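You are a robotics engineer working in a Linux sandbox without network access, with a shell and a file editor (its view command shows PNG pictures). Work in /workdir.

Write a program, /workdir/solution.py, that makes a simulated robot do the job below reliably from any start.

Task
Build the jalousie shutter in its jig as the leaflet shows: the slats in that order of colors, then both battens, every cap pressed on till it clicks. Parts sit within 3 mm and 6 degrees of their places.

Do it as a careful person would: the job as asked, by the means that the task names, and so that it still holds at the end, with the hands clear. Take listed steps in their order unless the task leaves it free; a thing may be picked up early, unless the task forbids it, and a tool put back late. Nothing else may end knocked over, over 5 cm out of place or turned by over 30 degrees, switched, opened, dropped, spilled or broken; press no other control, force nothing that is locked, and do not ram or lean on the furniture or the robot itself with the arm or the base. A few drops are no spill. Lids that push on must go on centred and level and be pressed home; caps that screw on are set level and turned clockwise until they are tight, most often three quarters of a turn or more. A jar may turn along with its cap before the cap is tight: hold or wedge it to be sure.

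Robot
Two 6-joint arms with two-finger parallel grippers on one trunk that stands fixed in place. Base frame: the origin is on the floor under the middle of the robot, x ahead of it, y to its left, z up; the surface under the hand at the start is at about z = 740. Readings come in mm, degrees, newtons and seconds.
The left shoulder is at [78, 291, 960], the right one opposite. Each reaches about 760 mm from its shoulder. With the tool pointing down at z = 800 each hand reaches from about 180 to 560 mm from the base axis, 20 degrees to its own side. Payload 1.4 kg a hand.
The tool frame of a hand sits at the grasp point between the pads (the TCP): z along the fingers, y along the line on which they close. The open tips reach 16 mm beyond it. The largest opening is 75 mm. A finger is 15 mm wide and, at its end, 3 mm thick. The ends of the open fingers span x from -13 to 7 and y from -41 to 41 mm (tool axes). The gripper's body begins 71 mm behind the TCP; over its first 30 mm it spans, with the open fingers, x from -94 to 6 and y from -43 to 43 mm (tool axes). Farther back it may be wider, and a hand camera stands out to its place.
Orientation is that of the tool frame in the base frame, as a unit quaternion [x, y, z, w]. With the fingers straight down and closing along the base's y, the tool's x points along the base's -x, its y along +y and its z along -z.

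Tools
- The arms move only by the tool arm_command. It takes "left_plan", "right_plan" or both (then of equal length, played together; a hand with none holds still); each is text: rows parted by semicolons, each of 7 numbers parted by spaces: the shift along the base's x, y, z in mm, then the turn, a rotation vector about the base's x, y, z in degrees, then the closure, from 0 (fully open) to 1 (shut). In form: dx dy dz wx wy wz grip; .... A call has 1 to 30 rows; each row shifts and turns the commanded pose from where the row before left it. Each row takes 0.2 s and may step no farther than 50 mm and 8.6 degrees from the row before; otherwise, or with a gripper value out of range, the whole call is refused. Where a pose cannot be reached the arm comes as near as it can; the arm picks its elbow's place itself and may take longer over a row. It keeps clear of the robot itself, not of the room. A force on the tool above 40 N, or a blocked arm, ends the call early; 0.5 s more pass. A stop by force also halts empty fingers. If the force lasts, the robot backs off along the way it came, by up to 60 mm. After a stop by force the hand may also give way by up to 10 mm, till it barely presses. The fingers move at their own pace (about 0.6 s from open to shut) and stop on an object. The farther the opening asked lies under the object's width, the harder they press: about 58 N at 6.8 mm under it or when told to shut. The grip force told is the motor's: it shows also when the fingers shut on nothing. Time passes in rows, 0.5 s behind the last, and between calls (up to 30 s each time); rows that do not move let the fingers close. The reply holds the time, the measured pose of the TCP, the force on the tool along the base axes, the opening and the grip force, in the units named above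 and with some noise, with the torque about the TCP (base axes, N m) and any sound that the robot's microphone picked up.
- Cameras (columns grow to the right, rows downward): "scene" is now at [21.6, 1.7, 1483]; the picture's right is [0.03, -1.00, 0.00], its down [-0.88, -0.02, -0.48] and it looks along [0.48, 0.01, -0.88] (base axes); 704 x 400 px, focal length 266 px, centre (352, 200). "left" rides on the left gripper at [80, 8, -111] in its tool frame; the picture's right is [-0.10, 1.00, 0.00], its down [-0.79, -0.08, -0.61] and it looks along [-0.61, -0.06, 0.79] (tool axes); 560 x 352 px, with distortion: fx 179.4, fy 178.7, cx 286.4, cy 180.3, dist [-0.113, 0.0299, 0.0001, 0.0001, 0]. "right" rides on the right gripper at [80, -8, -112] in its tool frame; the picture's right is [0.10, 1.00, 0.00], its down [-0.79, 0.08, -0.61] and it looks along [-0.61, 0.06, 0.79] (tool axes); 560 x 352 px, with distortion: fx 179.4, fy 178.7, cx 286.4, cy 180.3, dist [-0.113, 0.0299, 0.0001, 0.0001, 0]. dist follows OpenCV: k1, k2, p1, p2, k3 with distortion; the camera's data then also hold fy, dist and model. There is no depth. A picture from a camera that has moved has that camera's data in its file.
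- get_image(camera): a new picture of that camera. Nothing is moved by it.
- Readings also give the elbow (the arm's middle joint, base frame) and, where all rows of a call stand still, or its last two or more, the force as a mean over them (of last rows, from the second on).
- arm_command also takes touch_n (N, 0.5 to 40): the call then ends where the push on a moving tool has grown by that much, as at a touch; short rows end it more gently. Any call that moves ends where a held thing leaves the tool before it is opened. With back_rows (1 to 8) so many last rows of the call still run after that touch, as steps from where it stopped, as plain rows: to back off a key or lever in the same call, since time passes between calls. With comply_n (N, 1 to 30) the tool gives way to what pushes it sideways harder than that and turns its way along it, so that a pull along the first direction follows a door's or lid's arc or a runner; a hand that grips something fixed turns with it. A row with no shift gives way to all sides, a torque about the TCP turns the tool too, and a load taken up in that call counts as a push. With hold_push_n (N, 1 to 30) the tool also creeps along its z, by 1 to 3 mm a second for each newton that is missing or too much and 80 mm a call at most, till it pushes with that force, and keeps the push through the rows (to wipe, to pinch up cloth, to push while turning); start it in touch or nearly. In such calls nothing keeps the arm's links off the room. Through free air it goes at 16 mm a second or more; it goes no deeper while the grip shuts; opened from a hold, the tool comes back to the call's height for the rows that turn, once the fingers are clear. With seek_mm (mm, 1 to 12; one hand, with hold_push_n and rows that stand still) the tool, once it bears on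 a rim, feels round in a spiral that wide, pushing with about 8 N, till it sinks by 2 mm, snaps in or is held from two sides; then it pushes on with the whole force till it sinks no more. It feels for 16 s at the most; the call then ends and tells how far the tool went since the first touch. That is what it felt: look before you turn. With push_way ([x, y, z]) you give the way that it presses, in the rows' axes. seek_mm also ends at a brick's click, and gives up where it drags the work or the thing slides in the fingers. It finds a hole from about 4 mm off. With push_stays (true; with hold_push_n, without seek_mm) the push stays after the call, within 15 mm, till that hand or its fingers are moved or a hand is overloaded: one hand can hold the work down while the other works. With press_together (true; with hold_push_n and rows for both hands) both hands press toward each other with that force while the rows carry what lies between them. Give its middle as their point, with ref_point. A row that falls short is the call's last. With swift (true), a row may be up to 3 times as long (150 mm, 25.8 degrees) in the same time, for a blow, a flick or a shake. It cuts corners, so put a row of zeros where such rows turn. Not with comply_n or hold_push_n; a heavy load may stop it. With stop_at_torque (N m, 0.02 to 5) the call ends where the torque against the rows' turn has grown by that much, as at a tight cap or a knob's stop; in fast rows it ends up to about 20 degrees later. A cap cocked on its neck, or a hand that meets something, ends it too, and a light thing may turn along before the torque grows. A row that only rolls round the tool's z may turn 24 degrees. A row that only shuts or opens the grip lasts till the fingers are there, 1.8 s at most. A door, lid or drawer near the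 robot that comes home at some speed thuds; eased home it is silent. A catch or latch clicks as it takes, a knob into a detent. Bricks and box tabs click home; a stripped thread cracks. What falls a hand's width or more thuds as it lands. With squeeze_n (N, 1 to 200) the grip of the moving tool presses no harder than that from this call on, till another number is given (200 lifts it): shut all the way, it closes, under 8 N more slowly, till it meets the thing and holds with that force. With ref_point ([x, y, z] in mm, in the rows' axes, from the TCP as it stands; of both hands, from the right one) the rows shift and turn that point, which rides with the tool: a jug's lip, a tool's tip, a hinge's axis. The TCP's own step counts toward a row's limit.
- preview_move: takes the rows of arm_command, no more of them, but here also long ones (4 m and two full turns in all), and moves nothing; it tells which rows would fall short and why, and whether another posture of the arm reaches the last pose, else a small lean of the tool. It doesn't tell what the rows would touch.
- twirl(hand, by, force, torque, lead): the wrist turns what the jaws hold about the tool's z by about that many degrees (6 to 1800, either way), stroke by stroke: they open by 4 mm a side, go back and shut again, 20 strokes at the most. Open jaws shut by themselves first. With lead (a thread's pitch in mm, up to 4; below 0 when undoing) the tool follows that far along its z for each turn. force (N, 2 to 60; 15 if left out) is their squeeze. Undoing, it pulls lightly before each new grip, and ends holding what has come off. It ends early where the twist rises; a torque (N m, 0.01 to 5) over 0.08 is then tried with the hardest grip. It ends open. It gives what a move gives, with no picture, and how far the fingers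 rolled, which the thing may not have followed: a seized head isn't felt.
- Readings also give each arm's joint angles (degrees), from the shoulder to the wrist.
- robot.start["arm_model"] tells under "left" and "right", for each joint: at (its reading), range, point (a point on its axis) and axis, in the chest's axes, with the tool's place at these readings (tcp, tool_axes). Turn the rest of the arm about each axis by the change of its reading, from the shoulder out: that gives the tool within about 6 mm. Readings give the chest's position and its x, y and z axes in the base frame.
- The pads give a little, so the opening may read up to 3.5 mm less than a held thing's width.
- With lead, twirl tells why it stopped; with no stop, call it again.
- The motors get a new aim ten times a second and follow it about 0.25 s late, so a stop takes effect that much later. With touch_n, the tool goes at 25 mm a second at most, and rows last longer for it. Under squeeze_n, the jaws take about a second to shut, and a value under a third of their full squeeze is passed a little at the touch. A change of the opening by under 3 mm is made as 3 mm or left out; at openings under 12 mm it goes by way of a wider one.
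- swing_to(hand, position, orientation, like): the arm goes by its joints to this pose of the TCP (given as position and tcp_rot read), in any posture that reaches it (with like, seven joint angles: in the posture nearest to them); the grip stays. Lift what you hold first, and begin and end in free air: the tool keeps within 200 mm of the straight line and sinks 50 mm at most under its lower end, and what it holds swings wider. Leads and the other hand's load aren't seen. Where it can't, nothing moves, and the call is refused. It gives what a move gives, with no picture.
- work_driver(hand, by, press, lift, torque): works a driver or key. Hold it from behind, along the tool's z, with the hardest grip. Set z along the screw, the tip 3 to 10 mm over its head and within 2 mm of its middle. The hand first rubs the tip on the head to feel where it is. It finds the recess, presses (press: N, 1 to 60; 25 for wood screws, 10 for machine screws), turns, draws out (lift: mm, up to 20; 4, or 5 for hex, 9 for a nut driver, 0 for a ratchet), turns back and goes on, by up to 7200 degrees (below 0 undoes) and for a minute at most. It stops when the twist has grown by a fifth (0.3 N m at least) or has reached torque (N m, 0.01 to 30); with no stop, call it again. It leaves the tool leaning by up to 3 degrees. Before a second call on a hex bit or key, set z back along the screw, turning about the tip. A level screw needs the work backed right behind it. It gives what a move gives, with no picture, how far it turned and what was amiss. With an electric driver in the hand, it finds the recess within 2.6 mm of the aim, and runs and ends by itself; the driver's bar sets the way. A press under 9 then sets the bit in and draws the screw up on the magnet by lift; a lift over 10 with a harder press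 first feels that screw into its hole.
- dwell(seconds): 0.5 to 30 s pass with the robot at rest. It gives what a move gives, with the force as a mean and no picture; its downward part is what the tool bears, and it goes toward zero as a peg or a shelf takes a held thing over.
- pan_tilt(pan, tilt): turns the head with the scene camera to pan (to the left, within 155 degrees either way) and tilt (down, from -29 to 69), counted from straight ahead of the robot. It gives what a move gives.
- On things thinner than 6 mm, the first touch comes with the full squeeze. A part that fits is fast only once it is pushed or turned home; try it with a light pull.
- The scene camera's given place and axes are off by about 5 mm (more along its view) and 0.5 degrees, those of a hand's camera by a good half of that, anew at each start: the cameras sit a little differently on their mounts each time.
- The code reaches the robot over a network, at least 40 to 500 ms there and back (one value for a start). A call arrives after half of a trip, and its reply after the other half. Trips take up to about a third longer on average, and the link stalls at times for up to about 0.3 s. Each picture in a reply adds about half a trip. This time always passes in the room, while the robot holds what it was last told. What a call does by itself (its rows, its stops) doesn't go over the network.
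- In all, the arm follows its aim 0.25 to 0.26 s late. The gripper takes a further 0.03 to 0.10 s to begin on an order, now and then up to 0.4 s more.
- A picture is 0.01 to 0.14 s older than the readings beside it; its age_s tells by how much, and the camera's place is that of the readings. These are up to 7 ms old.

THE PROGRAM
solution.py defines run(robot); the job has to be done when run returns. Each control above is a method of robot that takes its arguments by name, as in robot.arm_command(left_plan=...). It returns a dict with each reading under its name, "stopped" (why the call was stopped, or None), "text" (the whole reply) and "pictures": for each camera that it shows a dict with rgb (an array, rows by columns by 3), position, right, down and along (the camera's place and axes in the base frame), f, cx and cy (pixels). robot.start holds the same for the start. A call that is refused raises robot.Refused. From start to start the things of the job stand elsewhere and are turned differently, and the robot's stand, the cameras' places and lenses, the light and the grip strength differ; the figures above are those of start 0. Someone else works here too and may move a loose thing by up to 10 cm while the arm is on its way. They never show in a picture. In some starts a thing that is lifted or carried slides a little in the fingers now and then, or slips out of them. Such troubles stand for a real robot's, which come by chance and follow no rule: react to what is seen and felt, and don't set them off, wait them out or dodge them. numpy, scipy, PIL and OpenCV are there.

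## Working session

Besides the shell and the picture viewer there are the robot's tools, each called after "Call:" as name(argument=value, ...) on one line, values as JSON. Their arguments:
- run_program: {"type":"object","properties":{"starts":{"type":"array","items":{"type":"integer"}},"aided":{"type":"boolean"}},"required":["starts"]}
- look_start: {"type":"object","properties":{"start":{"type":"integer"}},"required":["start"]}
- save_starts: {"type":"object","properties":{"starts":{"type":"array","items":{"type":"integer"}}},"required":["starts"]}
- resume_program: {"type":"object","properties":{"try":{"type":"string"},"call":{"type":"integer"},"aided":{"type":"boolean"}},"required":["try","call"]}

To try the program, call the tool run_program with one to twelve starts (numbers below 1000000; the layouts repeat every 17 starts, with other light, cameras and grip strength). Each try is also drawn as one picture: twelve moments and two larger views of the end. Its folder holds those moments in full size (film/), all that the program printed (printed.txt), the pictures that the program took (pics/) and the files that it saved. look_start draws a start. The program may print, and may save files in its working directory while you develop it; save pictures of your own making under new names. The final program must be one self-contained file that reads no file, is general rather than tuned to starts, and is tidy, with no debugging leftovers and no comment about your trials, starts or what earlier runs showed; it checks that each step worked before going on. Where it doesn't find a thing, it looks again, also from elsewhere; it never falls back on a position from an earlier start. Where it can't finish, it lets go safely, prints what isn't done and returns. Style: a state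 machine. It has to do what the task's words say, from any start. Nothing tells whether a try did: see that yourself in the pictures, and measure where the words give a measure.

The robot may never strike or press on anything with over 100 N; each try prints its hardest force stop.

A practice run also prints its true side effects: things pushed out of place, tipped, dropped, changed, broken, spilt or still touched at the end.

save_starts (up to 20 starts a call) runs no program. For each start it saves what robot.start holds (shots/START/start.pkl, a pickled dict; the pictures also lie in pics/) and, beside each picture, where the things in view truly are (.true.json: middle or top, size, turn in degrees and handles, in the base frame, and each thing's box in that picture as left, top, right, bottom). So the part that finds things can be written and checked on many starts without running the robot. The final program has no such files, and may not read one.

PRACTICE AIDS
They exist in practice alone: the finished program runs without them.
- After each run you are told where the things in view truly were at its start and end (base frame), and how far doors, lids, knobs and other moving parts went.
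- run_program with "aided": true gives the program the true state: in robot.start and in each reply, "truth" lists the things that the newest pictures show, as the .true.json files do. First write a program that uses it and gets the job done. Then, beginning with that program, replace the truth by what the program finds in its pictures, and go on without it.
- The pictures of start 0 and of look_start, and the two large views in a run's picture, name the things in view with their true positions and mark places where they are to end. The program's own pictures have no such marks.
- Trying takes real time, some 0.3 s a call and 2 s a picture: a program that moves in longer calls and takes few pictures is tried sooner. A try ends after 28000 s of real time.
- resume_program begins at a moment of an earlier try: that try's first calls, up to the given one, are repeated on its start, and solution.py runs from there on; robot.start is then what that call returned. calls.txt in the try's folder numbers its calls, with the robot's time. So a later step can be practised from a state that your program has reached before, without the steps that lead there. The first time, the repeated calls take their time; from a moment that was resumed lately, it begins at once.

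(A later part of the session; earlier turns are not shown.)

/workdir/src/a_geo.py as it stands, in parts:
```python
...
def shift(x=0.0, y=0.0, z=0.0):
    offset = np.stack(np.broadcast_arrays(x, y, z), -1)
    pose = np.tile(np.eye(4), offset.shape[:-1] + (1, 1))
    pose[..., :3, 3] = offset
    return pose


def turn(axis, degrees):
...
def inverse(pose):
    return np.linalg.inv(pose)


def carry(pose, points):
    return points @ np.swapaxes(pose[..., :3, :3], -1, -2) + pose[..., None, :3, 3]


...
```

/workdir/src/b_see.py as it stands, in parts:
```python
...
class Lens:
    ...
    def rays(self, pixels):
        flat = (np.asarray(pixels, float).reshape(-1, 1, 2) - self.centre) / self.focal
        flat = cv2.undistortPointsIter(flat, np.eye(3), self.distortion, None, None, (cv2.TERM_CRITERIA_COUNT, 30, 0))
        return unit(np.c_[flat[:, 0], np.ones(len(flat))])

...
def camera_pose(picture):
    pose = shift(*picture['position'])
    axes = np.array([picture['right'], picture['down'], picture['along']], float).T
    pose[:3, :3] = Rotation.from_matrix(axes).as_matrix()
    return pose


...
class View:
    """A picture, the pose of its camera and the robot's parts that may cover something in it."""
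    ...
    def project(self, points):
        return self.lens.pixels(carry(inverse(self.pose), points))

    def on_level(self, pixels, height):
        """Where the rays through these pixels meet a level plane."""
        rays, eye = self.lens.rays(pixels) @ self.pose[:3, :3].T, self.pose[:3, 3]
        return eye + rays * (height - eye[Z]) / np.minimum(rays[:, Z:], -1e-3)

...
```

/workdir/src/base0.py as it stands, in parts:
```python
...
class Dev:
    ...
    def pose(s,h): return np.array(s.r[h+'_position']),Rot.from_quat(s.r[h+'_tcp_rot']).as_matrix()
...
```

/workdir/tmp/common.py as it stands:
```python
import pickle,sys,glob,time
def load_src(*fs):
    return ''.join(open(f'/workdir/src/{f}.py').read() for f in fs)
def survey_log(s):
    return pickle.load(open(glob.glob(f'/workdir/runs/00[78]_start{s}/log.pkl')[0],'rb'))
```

View /workdir/tmp/z.png

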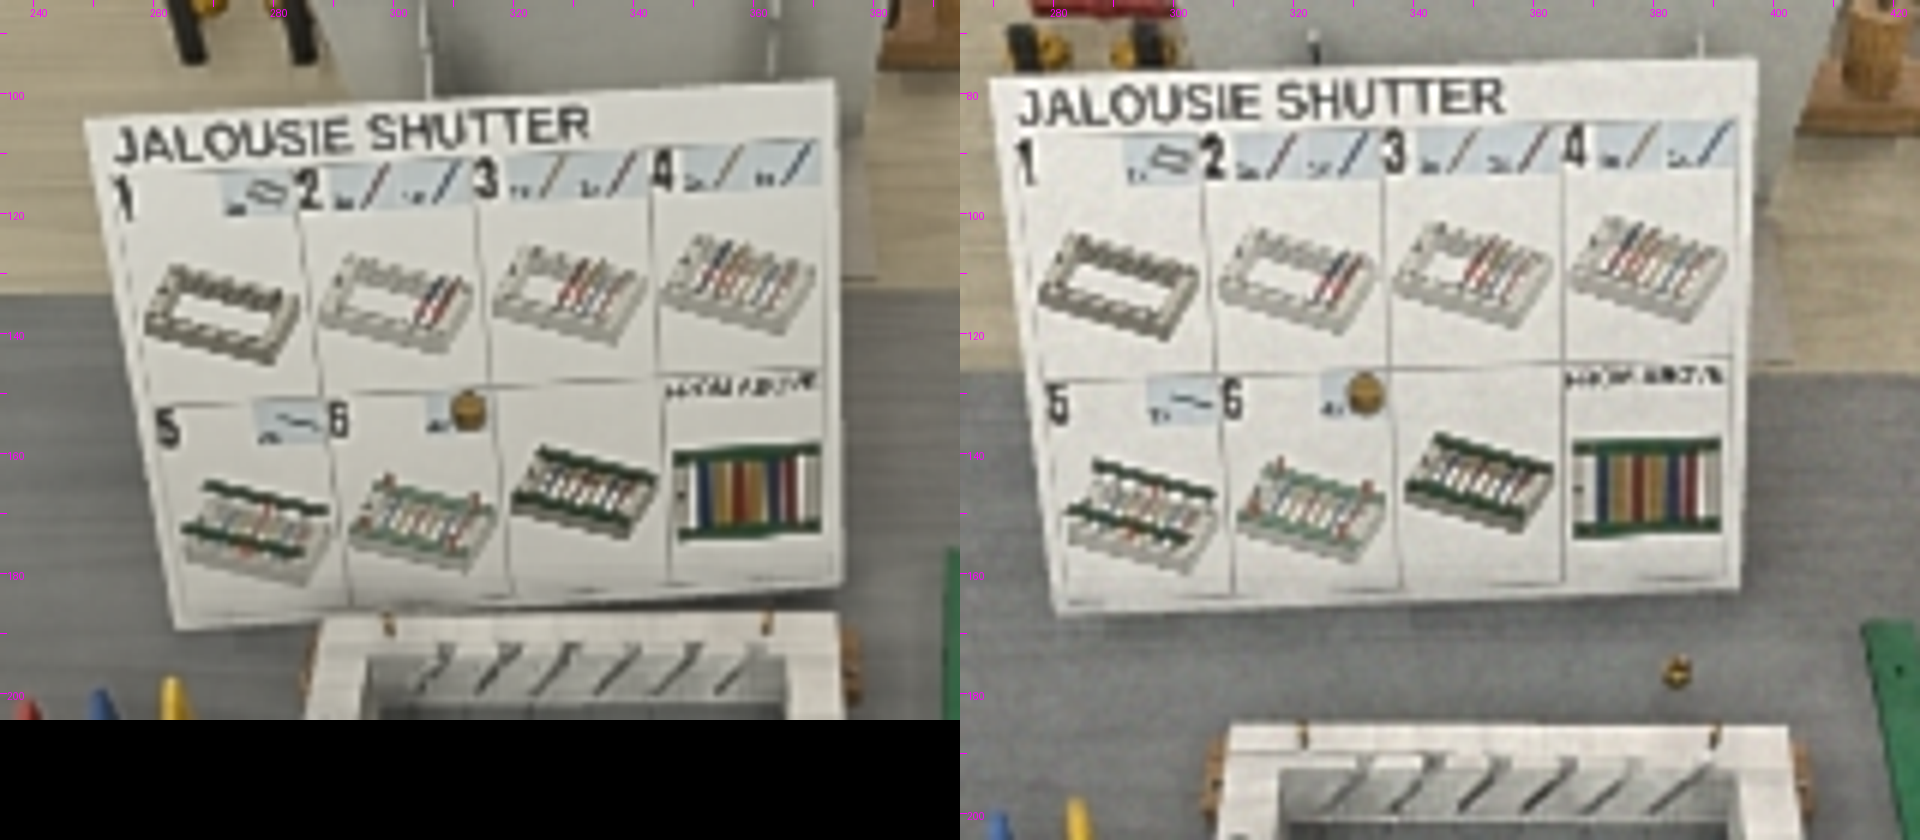

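```bash
cd /workdir; cat > tmp/t2.py <<'E'
from common import *
exec(load_src('a_geo','b_see','c_kin'))
from scipy.optimize import least_squares
np.set_printoptions(suppress=True,linewidth=200,precision=1)
for s,U in[(0,[(248.3,104.3),(373.3,97.3),(375,181),(263.3,189)]),(6,[(269.5,77),(397,74),(394,162.5),(280.5,166.7)])]:
    p=[l for l in survey_log(s) if l['name']=='get_image'][0]['r']['pictures']['scene']; v=View(p,camera_pose(p),[])
    def f(x):
        T=shift(x[0],x[1],TABLE)@turn(Z,x[2])@turn(Y,x[3]); w,h=x[4]/2,x[5]
        return (v.project(carry(T,np.array([[0,w,h],[0,-w,h],[0,-w,0],[0,w,0.]])))-U).ravel()
    r=least_squares(f,[720,100,0,20,390,280]); print(r.x,r.fun,v.on_level([(383.7,176.3)],747))
    for u in [(346.7,160.3),(371,158),(371.3,173),(347,175)] if s==0 else [(366.3,137.5),(390.7,137),(390.7,153.7),(366.3,154.3)]:
        x=r.x; T=shift(x[0],x[1],TABLE)@turn(Z,x[2])@turn(Y,x[3]); Ti=inverse(T); e=carry(Ti,v.pose[None,:3,3])[0]; d=Ti[:3,:3]@v.pose[:3,:3]@v.lens.rays([u])[0]; print(e-d*e[0]/d[0])
E
python3 tmp/t2.py
```

```text
[695.6 121.3   5.6  31.4 419.9 297.7] [-0.  -0.1 -0.   0.1  0.  -0.1  0.   0.1] [[ 733.5 -121.4  747. ]]
[   0.  -106.5   86.8]
[   0.  -196.7   89.2]
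[   0.  -196.4   32.1]
[   0.  -104.4   31.1]
[791.4  53.2   2.8  29.5 422.2 304.1] [-0.   0.1 -0.  -0.1  0.   0.1  0.  -0.1] [[ 725.6 -113.2  747. ]]
[   0.  -107.5   96.7]
[   0.  -195.9   95.6]
[   0.  -197.6   34.4]
[   0.  -107.2   35.2]
```

```bash
cd /workdir && ls -la . src tmp runs | head -120 && cat src/a_geo.py
```

```text
.:
total 48
drwxr-xr-x  8 agent agent 4096 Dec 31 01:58 .
drwxr-xr-x 22 root  root  4096 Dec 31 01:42 ..
-rw-r--r--  1 agent agent 1473 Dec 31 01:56 kin0.py
-rw-r--r--  1 agent agent  747 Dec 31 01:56 mont.py
drwxr-xr-x  2 agent agent 4096 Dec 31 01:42 pics
drwxr-xr-x 23 agent agent 4096 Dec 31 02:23 runs
drwxr-xr-x 35 agent agent 4096 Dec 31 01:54 shots
-rw-r--r--  1 agent agent 3952 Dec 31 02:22 solution.py
drwxr-xr-x  2 agent agent 4096 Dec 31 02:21 src
drwxr-xr-x  3 agent agent 4096 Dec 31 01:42 start0
drwxr-xr-x  2 agent agent 4096 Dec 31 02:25 tmp
-rw-r--r--  1 agent agent  800 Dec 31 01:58 zoom.py

runs:
total 92
drwxr-xr-x 23 agent agent 4096 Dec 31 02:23 .
drwxr-xr-x  8 agent agent 4096 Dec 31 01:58 ..
drwxr-xr-x  3 agent agent 4096 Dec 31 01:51 002_start1
drwxr-xr-x  4 agent agent 4096 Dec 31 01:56 004_start0
drwxr-xr-x  4 agent agent 4096 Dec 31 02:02 005_start0
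drwxr-xr-x  4 agent agent 4096 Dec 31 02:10 006_start0
drwxr-xr-x  4 agent agent 4096 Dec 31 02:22 007_start0
drwxr-xr-x  4 agent agent 4096 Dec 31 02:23 007_start1
drwxr-xr-x  4 agent agent 4096 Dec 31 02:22 007_start10
drwxr-xr-x  4 agent agent 4096 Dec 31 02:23 007_start11
drwxr-xr-x  4 agent agent 4096 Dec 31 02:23 007_start2
drwxr-xr-x  4 agent agent 4096 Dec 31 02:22 007_start3
drwxr-xr-x  4 agent agent 4096 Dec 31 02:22 007_start4
drwxr-xr-x  4 agent agent 4096 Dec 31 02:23 007_start5
drwxr-xr-x  4 agent agent 4096 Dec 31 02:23 007_start6
drwxr-xr-x  4 agent agent 4096 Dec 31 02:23 007_start7
drwxr-xr-x  4 agent agent 4096 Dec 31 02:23 007_start8
drwxr-xr-x  4 agent agent 4096 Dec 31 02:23 007_start9
drwxr-xr-x  4 agent agent 4096 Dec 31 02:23 008_start12
drwxr-xr-x  4 agent agent 4096 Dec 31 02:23 008_start13
drwxr-xr-x  4 agent agent 4096 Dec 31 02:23 008_start14
drwxr-xr-x  4 agent agent 4096 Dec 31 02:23 008_start15
drwxr-xr-x  4 agent agent 4096 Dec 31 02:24 008_start16

src:
total 44
drwxr-xr-x 2 agent agent 4096 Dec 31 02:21 .
drwxr-xr-x 8 agent agent 4096 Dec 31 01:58 ..
-rw-r--r-- 1 agent agent 8718 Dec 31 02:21 a_geo.py
-rw-r--r-- 1 agent agent 9154 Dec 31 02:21 b_see.py
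-rw-r--r-- 1 agent agent 3685 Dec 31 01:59 base0.py
-rw-r--r-- 1 agent agent 4214 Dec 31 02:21 c_kin.py

tmp:
total 640888
drwxr-xr-x 2 agent agent      4096 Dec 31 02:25 .
drwxr-xr-x 8 agent agent      4096 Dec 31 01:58 ..
-rw-r--r-- 1 agent agent     86223 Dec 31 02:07 D.pkl
-rw-r--r-- 1 agent agent      2769 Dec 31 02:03 ba0.py
-rw-r--r-- 1 agent agent 323674215 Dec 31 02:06 cams.pkl
-rw-r--r-- 1 agent agent 323674591 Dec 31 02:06 cams2.pkl
-rw-r--r-- 1 agent agent       224 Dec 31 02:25 common.py
-rw-r--r-- 1 agent agent      2355 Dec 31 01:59 e2.py
-rw-r--r-- 1 agent agent      1874 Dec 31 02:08 e3.py
-rw-r--r-- 1 agent agent       267 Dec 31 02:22 e4.py
-rw-r--r-- 1 agent agent      6592 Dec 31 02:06 ed0.py
-rw-r--r-- 1 agent agent      1396 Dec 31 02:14 fing.py
-rw-r--r-- 1 agent agent       865 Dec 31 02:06 fit1.py
-rw-r--r-- 1 agent agent      2044 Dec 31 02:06 fit2.py
-rw-r--r-- 1 agent agent       906 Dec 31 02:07 fit3.py
-rw-r--r-- 1 agent agent       605 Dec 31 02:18 lag.py
-rw-r--r-- 1 agent agent      1369 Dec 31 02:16 lay.py
-rw-r--r-- 1 agent agent   3099115 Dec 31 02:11 m0.png
-rw-r--r-- 1 agent agent   2407229 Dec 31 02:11 m1.png
-rw-r--r-- 1 agent agent   2221077 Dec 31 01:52 m2.png
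-rw-r--r-- 1 agent agent      1948 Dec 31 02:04 reach.py
-rw-r--r-- 1 agent agent       809 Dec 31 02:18 stiff.py
-rw-r--r-- 1 agent agent       659 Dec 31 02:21 t1.py
-rw-r--r-- 1 agent agent       995 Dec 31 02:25 t2.py
-rw-r--r-- 1 agent agent   1000642 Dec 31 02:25 z.png
"""Builds the jalousie shutter in its jig: six slats, two battens, four caps.

The shutter frame is the reference for everything. Cameras and parts are located by fitting
the edges of solid models to the pictures, and each arm is calibrated against the frame as
it works. Lengths are in mm, angles in degrees, and poses are 4 x 4 matrices in the base frame.
"""
import itertools

import cv2
import numpy as np
from scipy.spatial import ConvexHull
from scipy.spatial.transform import Rotation

X, Y, Z = 0, 1, 2
TABLE = 740.0


# ---------------------------------------------------------------- poses

def shift(x=0.0, y=0.0, z=0.0):
    offset = np.stack(np.broadcast_arrays(x, y, z), -1)
    pose = np.tile(np.eye(4), offset.shape[:-1] + (1, 1))
    pose[..., :3, 3] = offset
    return pose


def turn(axis, degrees):
    angle = np.radians(degrees)
    i, j = (axis + 1) % 3, (axis + 2) % 3
    pose = np.tile(np.eye(4), np.shape(angle) + (1, 1))
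    pose[..., i, i] = pose[..., j, j] = np.cos(angle)
    pose[..., j, i], pose[..., i, j] = np.sin(angle), -np.sin(angle)
    return pose


def inverse(pose):
    return np.linalg.inv(pose)


def carry(pose, points):
    return points @ np.swapaxes(pose[..., :3, :3], -1, -2) + pose[..., None, :3, 3]


def difference(start, end):
    """The shift and the rotation vector, along the base axes, from one pose to another."""
    rotation = Rotation.from_matrix(end[..., :3, :3] @ np.swapaxes(start[..., :3, :3], -1, -2))
    return np.concatenate([end[..., :3, 3] - start[..., :3, 3], rotation.as_rotvec(degrees=True)], -1)


def moved(pose, step):
    result = pose.copy()
    result[..., :3, :3] = Rotation.from_rotvec(step[..., 3:], degrees=True).as_matrix() @ pose[..., :3, :3]
    result[..., :3, 3] += step[..., :3]
    return result


def gap(start, end):
    """The distance and the angle between two poses."""
    step = difference(start, end)
    return norm(step[..., :3]), norm(step[..., 3:])


def norm(vectors):
    return np.linalg.norm(vectors, axis=-1)


def unit(vectors):
    return vectors / (norm(vectors)[..., None] + 1e-9)


def grid(*axes):
    return np.array(list(itertools.product(*axes)), float)


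DOWN = turn(Y, 180.0)


# ---------------------------------------------------------------- solids

class Solid:
    """A convex body, given by its corners."""

    def __init__(self, corners):
        hull = ConvexHull(corners)
        self.corners = hull.points[hull.vertices]
        self.triangles = hull.points[hull.simplices]
        self.planes, face = np.unique(hull.equations.round(5) + 0.0, axis=0, return_inverse=True)
        edges = [(np.delete(hull.simplices[a], k), face[a], face[b])
                 for a, beside in enumerate(hull.neighbors) for k, b in enumerate(beside) if face[a] < face[b]]
        self.edges = hull.points[np.array([edge[0] for edge in edges])]
        self.sides = np.array([edge[1:] for edge in edges])

    def distance(self, points):
        """A lower bound of the distance from each point; negative inside."""
        return (points @ self.planes[:, :3].T + self.planes[:, 3]).max(-1)

    def hides(self, points, eye, grown):
        """Tells for each point whether the grown solid lies between it and the eye."""
        height = points @ self.planes[:, :3].T + self.planes[:, 3] - grown
        rise = (eye - points) @ self.planes[:, :3].T + 1e-9
        crossing = -height / rise
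        enters = np.where(rise < 0, crossing, 1.0 / norm(eye - points)[:, None]).max(1)
        return enters < np.where(rise > 0, crossing, 1.0).min(1)

    def outline(self, eye, spacing):
        """Rows of point, tangent and inward direction along the silhouette."""
        facing = self.planes[:, :3] @ eye + self.planes[:, 3] > 0
        middle = self.corners.mean(0)
        rims = self.edges[facing[self.sides[:, 0]] != facing[self.sides[:, 1]]]
        return np.array([(point, unit(b - a), middle - point)
                         for a, b in rims for point in along(a, b, spacing)]).reshape(-1, 3, 3)

    def skin(self, spacing):
        """Points spread over the surface."""
        points = [self.corners]
        for triangle in self.triangles:
            count = int(norm(triangle - np.roll(triangle, 1, 0)).max() / spacing * 2) + 1
            shares = np.array([(i, j, count - i - j) for i in range(count + 1) for j in range(count + 1 - i)])
            points.append(shares @ triangle / count)
        points = np.vstack(points)
        first = np.unique((points / spacing).round(), axis=0, return_index=True)[1]
        return points[np.union1d(first, np.arange(len(self.corners)))]


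def along(a, b, spacing):
    count = max(1, int(norm(b - a) / spacing + 0.5))
    return a + (b - a) * (np.arange(count)[:, None] + 0.5) / count


def box(xs, ys, zs):
    return Solid(grid(xs, ys, zs))


def lathe(profile, x=0.0, y=0.0, facets=16):
    angles = np.linspace(0, 2 * np.pi, facets, endpoint=False)
    return Solid([(x + r * np.cos(a), y + r * np.sin(a), z) for r, z in profile for a in angles])


class Thing:
    """A rigid thing in the room. One with a colour can be located by its edges."""
    spacing = 6.0

    def __init__(self, solids, pose, colour=None):
        self.solids, self.pose, self.colour = solids, pose, colour

    def edges(self, eye):
        return np.concatenate([solid.outline(eye, self.spacing) for solid in self.solids])

    def place(self):
        return self.pose[:3, 3]


# ---------------------------------------------------------------- the kit

FRAME_HALF, FRAME_INSIDE, FRAME_TOP = (98.0, 152.0), (66.7, 122.0), 47.0
GROOVES, GROOVE_SLANT, GROOVE_WIDTH = -105.0 + 36.0 * np.arange(6), 35.0, 7.8
PINS, PIN_RADIUS, PIN_TOP = grid((82.5, -82.5), (-110.0, 110.0)), 2.8, 64.0
SLAT_HALF = np.array([75.0, 3.5, 23.0])
BATTEN_HALF = np.array([152.0, 15.5, 4.0])
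CAP_RADIUS, CAP_HEIGHT = 7.8, 13.0
SLAT_COLOURS = ('red', 'yellow', 'blue')


class Frame(Thing):
    """The shutter frame, with its origin on the table, x across its rails and y toward its knob."""

    def __init__(self, pose):
        (xo, yo), (xi, yi), top = FRAME_HALF, FRAME_INSIDE, FRAME_TOP
        solids = [box((s * xi, s * xo), (-yo, yo), (0, top)) for s in (1, -1)]
        solids += [box((-xo, xo), (s * yi, s * yo), (0, top)) for s in (1, -1)]
        solids.append(lathe([(10, top), (10, 65)], y=137.0, facets=8))
        super().__init__(solids, pose, 'white')
        up, slope = (0, 0, 1), np.tan(np.radians(GROOVE_SLANT))
        half = GROOVE_WIDTH / 2 / np.cos(np.radians(GROOVE_SLANT))
        lines = [((-xo, -148, top), (-xo, 148, top), (1, 0, 0), up), ((-xo, -115, 0), (-xo, 115, 0), up, (-1, 0, 0))]
        for s in (1, -1):
            lines += [((-94, s * yo, top), (94, s * yo, top), (0, -s, 0), up),
                      ((-63, s * yi, top), (63, s * yi, top), (0, s, 0), up),
                      ((-60, s * yi, 0), (60, s * yi, 0), up, (0, -s, 0)),
                      ((s * xi, -115, 0), (s * xi, 115, 0), up, (-s, 0, 0)),
                      ((s * xi, 90, top), (s * xi, 118, top), (s, 0, 0), up)]
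            lines += [((s * xi, y + 11, top), (s * xi, y + 24, top), (s, 0, 0), up) for y in GROOVES[:-1]]
            lines += [((s * xi, y + w * half + slope * (top - 8), 8), (s * xi, y + w * half + slope * 10, top - 10),
                       (0, w, 0), (-s, 0, 0)) for y in GROOVES for w in (1, -1)]
        self.marks = np.array([(point, unit(b - a), bright, face) for a, b, bright, face in np.array(lines, float)
                               for point in along(a, b, 6.0 if a[Z] + b[Z] else 18.0)])

    def edges(self, eye):
        facing = (unit(eye - self.marks[:, 0]) * self.marks[:, 3]).sum(1) > 0.12
        return self.marks[facing, :3]


class Pins(Thing):
    spacing = 2.5

    def __init__(self, pose):
        profile = [(PIN_RADIUS, FRAME_TOP), (PIN_RADIUS, PIN_TOP - 0.6), (PIN_RADIUS - 0.6, PIN_TOP)]
        super().__init__([lathe(profile, x, y, 10) for x, y in PINS], pose, 'brass')


class Slat(Thing):
    """Its x runs along its length, y through its thickness and z across its width."""
    SOLID = box(*zip(-SLAT_HALF, SLAT_HALF))

    def __init__(self, pose, colour):
        super().__init__([self.SOLID], pose, colour)


class Batten(Thing):
    """Its x runs along its length, y across its width and z along its holes."""
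    SOLID = box(*zip(-BATTEN_HALF, BATTEN_HALF))

    def __init__(self, pose):
        super().__init__([self.SOLID], pose, 'green')


class Cap(Thing):
    """Its z runs from its mouth to its dome."""
    SOLID = lathe([(CAP_RADIUS, -6.5), (CAP_RADIUS, 3.5), (6.5, 4.9), (3.5, 6.1), (0.5, 6.5)])
    spacing = 2.0

    def __init__(self, pose):
        super().__init__([self.SOLID], pose, 'brass')
```

```bash
cd /workdir && cat src/b_see.py src/c_kin.py tmp/common.py
```

```text
# ---------------------------------------------------------------- pictures

HUES = {'red': (3, 14), 'yellow': (46, 12), 'blue': (218, 22), 'green': (143, 22), 'brass': (40, 22)}


def sample(image, pixels):
    where = pixels.reshape(len(pixels), -1, 2).astype(np.float32)
    values = cv2.remap(image, where[..., 0], where[..., 1], cv2.INTER_LINEAR, borderMode=cv2.BORDER_REPLICATE)
    return values.reshape(pixels.shape[:-1] + image.shape[2:])


class Lens:
    def __init__(self, picture):
        self.focal = np.array([picture['f'], picture.get('fy', picture['f'])], float)
        self.centre = np.array([picture['cx'], picture['cy']], float)
        self.distortion = np.array(picture.get('dist', np.zeros(5)), float)
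        self.size = np.array(picture['rgb'].shape[1::-1])

    def pixels(self, points):
        """Where points, given in the camera's axes, appear."""
        flat = points[..., :2] / np.maximum(points[..., 2:], 1.0)
        square = np.minimum((flat ** 2).sum(-1, keepdims=True), 25.0)
        k1, k2, p1, p2, k3 = self.distortion
        skew = 2 * flat[..., :1] * flat[..., 1:] * (p1, p2) + (square + 2 * flat ** 2) * (p2, p1)
        return (flat * (1 + square * (k1 + square * (k2 + square * k3))) + skew) * self.focal + self.centre

    def rays(self, pixels):
        flat = (np.asarray(pixels, float).reshape(-1, 1, 2) - self.centre) / self.focal
        flat = cv2.undistortPointsIter(flat, np.eye(3), self.distortion, None, None, (cv2.TERM_CRITERIA_COUNT, 30, 0))
        return unit(np.c_[flat[:, 0], np.ones(len(flat))])

    def covers(self, points, border=4):
        pixels = self.pixels(points)
        return (points[..., Z] > 15) & (pixels > border).all(-1) & (pixels < self.size - 1 - border).all(-1)


def camera_pose(picture):
    pose = shift(*picture['position'])
    axes = np.array([picture['right'], picture['down'], picture['along']], float).T
    pose[:3, :3] = Rotation.from_matrix(axes).as_matrix()
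    return pose


def hidden(points, eye, things, grown=-0.2):
    result = np.zeros(len(points), bool)
    for thing in things:
        back = inverse(thing.pose)
        local, local_eye = carry(back, points), carry(back, eye[None])[0]
        for solid in thing.solids:
            result |= solid.hides(local, local_eye, grown)
    return result


class View:
    """A picture, the pose of its camera and the robot's parts that may cover something in it."""

    def __init__(self, picture, pose, robot_parts):
        self.lens, self.pose, self.robot_parts = Lens(picture), pose, robot_parts
        self.rgb = np.asarray(picture['rgb'], np.float32)
        self.hue, saturation, value = cv2.split(cv2.cvtColor(self.rgb, cv2.COLOR_RGB2HSV))
        self.saturation = saturation * value / (value + 8)
        self.shades = {}

    def shade(self, colour):
        """An image that rises by about one from the surroundings into a thing of this colour."""
        if colour not in self.shades:
            if colour == 'white':
                self.shades[colour] = self.rgb.min(2) / 20
            else:
                hue, width = HUES[colour]
                off = np.abs((self.hue - hue + 180) % 360 - 180)
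                self.shades[colour] = np.clip((width - off) / 5 + 1, 0, 1) * np.clip(self.saturation * 3 - 0.6, 0, 1.3)
        return self.shades[colour]

    def project(self, points):
        return self.lens.pixels(carry(inverse(self.pose), points))

    def on_level(self, pixels, height):
        """Where the rays through these pixels meet a level plane."""
        rays, eye = self.lens.rays(pixels) @ self.pose[:3, :3].T, self.pose[:3, 3]
        return eye + rays * (height - eye[Z]) / np.minimum(rays[:, Z:], -1e-3)

    def shows(self, points, others):
        eye = self.pose[:3, 3]
        return (self.lens.covers(carry(inverse(self.pose), points))
                & ~hidden(points, eye, others) & ~hidden(points, eye, self.robot_parts, 1.0))


class Edges:
    """The edge points of a thing that a view should show."""

    def __init__(self, view, thing, things):
        self.view, self.thing = view, thing
        rows = thing.edges(carry(inverse(thing.pose), view.pose[None, :3, 3])[0])
        others = [other for other in things if other is not thing or len(thing.solids) > 1]
        rows = rows[view.shows(carry(thing.pose, rows[:, 0]), others)]
        self.points = carry(thing.pose, rows[:, 0])
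        self.pixels = view.project(self.points)
        slopes = np.stack([(view.project(self.points + 0.01 * axis) - self.pixels) * 100 for axis in np.eye(3)], 2)
        tangent, inward = (np.einsum('nij,nj->ni', slopes, rows[:, k] @ thing.pose[:3, :3].T) for k in (1, 2))
        self.tangents = unit(tangent)
        self.normals = self.tangents[:, ::-1] * (-1, 1)
        self.normals *= np.sign((self.normals * inward).sum(1))[:, None]
        self.gradients = np.einsum('ni,nij->nj', self.normals, slopes)
        self.offsets = self.trust = np.zeros(len(rows))

    def slopes(self, mover):
        """How the points move along their normals, in pixels, as the thing or the camera moves."""
        lever = np.cross(self.points - mover.pose[:3, 3], self.gradients) * np.radians(1)
        return np.c_[self.gradients, lever] * (-1 if mover is self.view else 1)

    def search(self, reach):
        """Finds the picture's edge near each point, along its normal."""
        if not len(self.points):
            return self
        steps = np.arange(-np.ceil(reach) - 3, np.ceil(reach) + 3.1, 0.5)
        pixels = (self.pixels[:, None, None] + self.normals[:, None, None] * steps[:, None, None]
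                  + self.tangents[:, None, None] * np.array([-0.8, 0, 0.8])[:, None])
        colours = sample(self.view.rgb, pixels).mean(2)
        shade = sample(self.view.shade(self.thing.colour), pixels).mean(2)
        change = colours[:, 2:] - colours[:, :-2]
        change = norm(change[:, :-2] + 2 * change[:, 1:-1] + change[:, 2:]) / 7
        before, peak, after, steps = change[:, :-2], change[:, 1:-1], change[:, 2:], steps[3:-3]
        trust = np.clip(shade[:, 5:-1] - shade[:, :-6], 0, 1) * np.clip(peak / 8 - 0.25, 0, 1)
        trust *= (peak >= before) & (peak > after)
        best = np.arange(len(trust)), (trust * np.sqrt(peak) * np.exp(-0.5 * (steps / reach) ** 2)).argmax(1)
        bend = np.minimum(before[best] - 2 * peak[best] + after[best], -1e-6)
        self.offsets = steps[best[1]] + np.clip(0.25 * (before[best] - after[best]) / bend, -0.5, 0.5)
        self.trust = trust[best]
        return self


class Fit:
    """Moves a thing or a camera until the pictured edges agree with the model's.

    `pairs` lists the views and things to compare, `spread` how far the pose may be off along the
    base axes, and `reach` how many pixels the first search covers.
    """
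    NOISE = 0.5

    def __init__(self, mover, pairs, things, spread, reach):
        start, prior = mover.pose, np.diag(1.0 / np.square(np.array(spread, float)))
        for radius in [*np.geomspace(max(reach, 2.0), 1.5, 2 + int(np.log(max(reach, 2.0)) * 2.5)), 1.5]:
            self.edges = [Edges(view, thing, things).search(radius) for view, thing in pairs]
            slopes = np.vstack([edges.slopes(mover) for edges in self.edges])
            offsets = np.concatenate([edges.offsets for edges in self.edges])
            trust = np.concatenate([edges.trust for edges in self.edges])
            step, pull = np.zeros(6), prior @ difference(mover.pose, start)
            for _ in range(5):
                weights = trust / (1 + ((offsets - slopes @ step) / (radius / 2.2)) ** 2) ** 2 / self.NOISE ** 2
                self.information = slopes.T @ (slopes * weights[:, None])
                step = np.linalg.solve(self.information + prior, slopes.T @ (weights * offsets) + pull)
            mover.pose = moved(mover.pose, step)
        self.count = int(((np.abs(offsets - slopes @ step) < 0.8) & (trust > 0.25)).sum())
        self.share = self.count / max(len(offsets), 1)
        self.doubt = np.sqrt(np.diag(np.linalg.inv(self.information + prior)))


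def turn_to_frame(view, frame, things, swing):
    """Turns a camera, by up to `swing` about each axis, to where the frame's edges lie best."""
    edges = Edges(view, frame, things)
    if not len(edges.points):
        return
    light = cv2.GaussianBlur(view.rgb.min(2), (0, 0), 1.5)
    rise = np.dstack([cv2.Sobel(light, cv2.CV_32F, 1, 0), cv2.Sobel(light, cv2.CV_32F, 0, 1)]) / 8
    coarse, fine = np.arange(-swing, swing + 0.1, 1.5), np.arange(-swing, swing + 0.1, 0.6)
    turns = grid(fine, fine, coarse) @ view.pose[:3, :3].T
    flow = np.stack([edges.pixels - view.project(carry(moved(view.pose, np.r_[0, 0, 0, axis]) @ inverse(view.pose),
                                                       edges.points)) for axis in np.eye(3)])
    scores = []
    for part in np.array_split(turns, 8):
        found = sample(rise, edges.pixels + np.tensordot(part, flow, 1))
        scores.append(np.tanh(((found * edges.normals).sum(2) - np.abs((found * edges.tangents).sum(2))) / 4).sum(1))
    view.pose = moved(view.pose, np.r_[0, 0, 0, turns[np.concatenate(scores).argmax()]])


# ---------------------------------------------------------------- the arm's shape

UPPER_ARM, FOREARM, WRIST_LINK, ELBOW_BEND = 264.0, 252.24, 74.0, 13.76
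TOOL_OFFSET = np.array([44.0, 0.0, 166.3])
JOINT_RANGE = np.array([[-148, 173], [-88, 118], [0, 160], [-88, 88], [10, 170], [-118, 118]], float)
STRAIGHTEST_ELBOW = 21.0
FULL_OPENING = 75.0


def chain(side, joints):
    """The poses of the six joints and of the tool; `side` is 1 for the right arm and -1 for the left."""
    q = np.moveaxis(joints, -1, 0)
    steps = [shift(60.0, -300.0 * side, 960.0) @ turn(Z, side * q[0]),
             shift(20.0) @ turn(Y, q[1]),
             shift(z=UPPER_ARM) @ turn(Y, q[2] - ELBOW_BEND),
             shift(z=FOREARM) @ turn(Y, q[3] + ELBOW_BEND - 90),
             shift(WRIST_LINK) @ turn(Z, side * (90 - q[4])),
             turn(X, side * q[5]),
             turn(Y, 90.0) @ shift(*TOOL_OFFSET)]
    return np.stack(list(itertools.accumulate(steps, np.matmul)), -3)


def joint_axes(side, frames):
    return np.stack([frames[..., k, :3, axis] * sign for k, (axis, sign) in
                     enumerate([(Z, side), (Y, 1), (Y, 1), (Y, 1), (Z, -side), (X, side)])], -2)


def jacobian(side, joints):
    """The tool's shift and turn for a degree of each joint."""
    frames = chain(side, joints)
    axes = joint_axes(side, frames)
    shifts = np.cross(axes, frames[..., 6:, :3, 3] - frames[..., :6, :3, 3]) * np.radians(1)
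    return np.swapaxes(np.concatenate([shifts, axes], -1), -1, -2)


def solve_joints(side, pose):
    """The joint angles for a pose of the tool, and the distance from shoulder to wrist."""
    wrist = pose[..., :3, 3] - pose[..., :3, :3] @ TOOL_OFFSET - (60.0, -300.0 * side, 960.0)
    yaw = np.degrees(np.arctan2(wrist[..., Y], wrist[..., X]))
    hand = turn(Z, -yaw) @ pose @ turn(Y, -90.0)
    pitch = np.arctan2(-hand[..., Z, X], hand[..., X, X])
    out = np.hypot(wrist[..., X], wrist[..., Y]) - WRIST_LINK * np.cos(pitch) - 20.0
    up = wrist[..., Z] + WRIST_LINK * np.sin(pitch)
    span = np.hypot(out, up)
    bend = np.arccos(np.clip((span ** 2 - UPPER_ARM ** 2 - FOREARM ** 2) / (2 * UPPER_ARM * FOREARM), -1, 1))
    shoulder = np.degrees(np.arctan2(out, up) - np.arctan2(FOREARM * np.sin(bend), UPPER_ARM + FOREARM * np.cos(bend)))
    elbow = np.degrees(bend) + ELBOW_BEND
    swivel = np.degrees(np.arcsin(np.clip(hand[..., Y, X], -1, 1)))
    roll = np.degrees(np.arctan2(-hand[..., Y, Z], hand[..., Y, Y]))
    return np.stack([side * yaw, shoulder, elbow, np.degrees(pitch) - shoulder - elbow + 90,
                     90 - side * swivel, side * roll], -1), span


def gravity_load(side, joints):
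    """Roughly the torque, in N m, that the arm's own weight puts on each joint."""
    frames = chain(side, joints)
    places = frames[..., :3, 3]
    centres = np.stack([(places[..., 1, :] + places[..., 2, :]) / 2, (places[..., 2, :] + places[..., 3, :]) / 2,
                        places[..., 4, :], carry(frames[..., 6, :, :], np.array([[-35.0, 0, -100]]))[..., 0, :]], -2)
    weights = np.array([15.0, 10.0, 7.0, 8.0]) * (np.array([1, 2, 3, 5]) >= np.arange(6)[:, None])
    levers = weights @ centres - weights.sum(1)[:, None] * places[..., :6, :]
    return (np.cross(levers, (0, 0, -0.001)) * joint_axes(side, frames)).sum(-1)


def finger(side):
    """The tip and the shank of a shut finger, in the tool's axes."""
    end, waist = grid((0, 5), (0, 3.5 * side), (16,)), grid((-15, 5), (0, 7 * side), (-6,))
    root = grid((-55, 5), (3 * side, 24 * side), (-58,))
    return [Solid(np.vstack([end, waist])), Solid(np.vstack([waist, root])), box((-90, 5), (0, 24 * side), (-71, -58))]


FINGERS = {side: finger(side) for side in (1, -1)}
PALM = [box((-94, 6), (-45, 45), (-101, -71)), lathe([(33, -101), (33, -195)], x=-44.0, facets=8)]
CAMERA_BODY = np.array([87.0, 0.0, -120.0])
CAMERA_ROD = along(np.array([-15.0, 0.0, -140.0]), CAMERA_BODY, 12.0)
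CAMERA_STALK = [Solid(np.vstack([CAMERA_BODY + grid(*[(-13, 13)] * 3), CAMERA_ROD[0] + grid(*[(-6, 6)] * 3)]))]
LINKS = {1: [box((-40, 40), (-40, 40), (-30, UPPER_ARM + 30))], 2: [box((-60, 35), (-38, 38), (-30, FOREARM + 25))],
         3: [box((-30, WRIST_LINK + 30), (-38, 38), (-35, 60))]}
import pickle,sys,glob,time
def load_src(*fs):
    return ''.join(open(f'/workdir/src/{f}.py').read() for f in fs)
def survey_log(s):
    return pickle.load(open(glob.glob(f'/workdir/runs/00[78]_start{s}/log.pkl')[0],'rb'))
```

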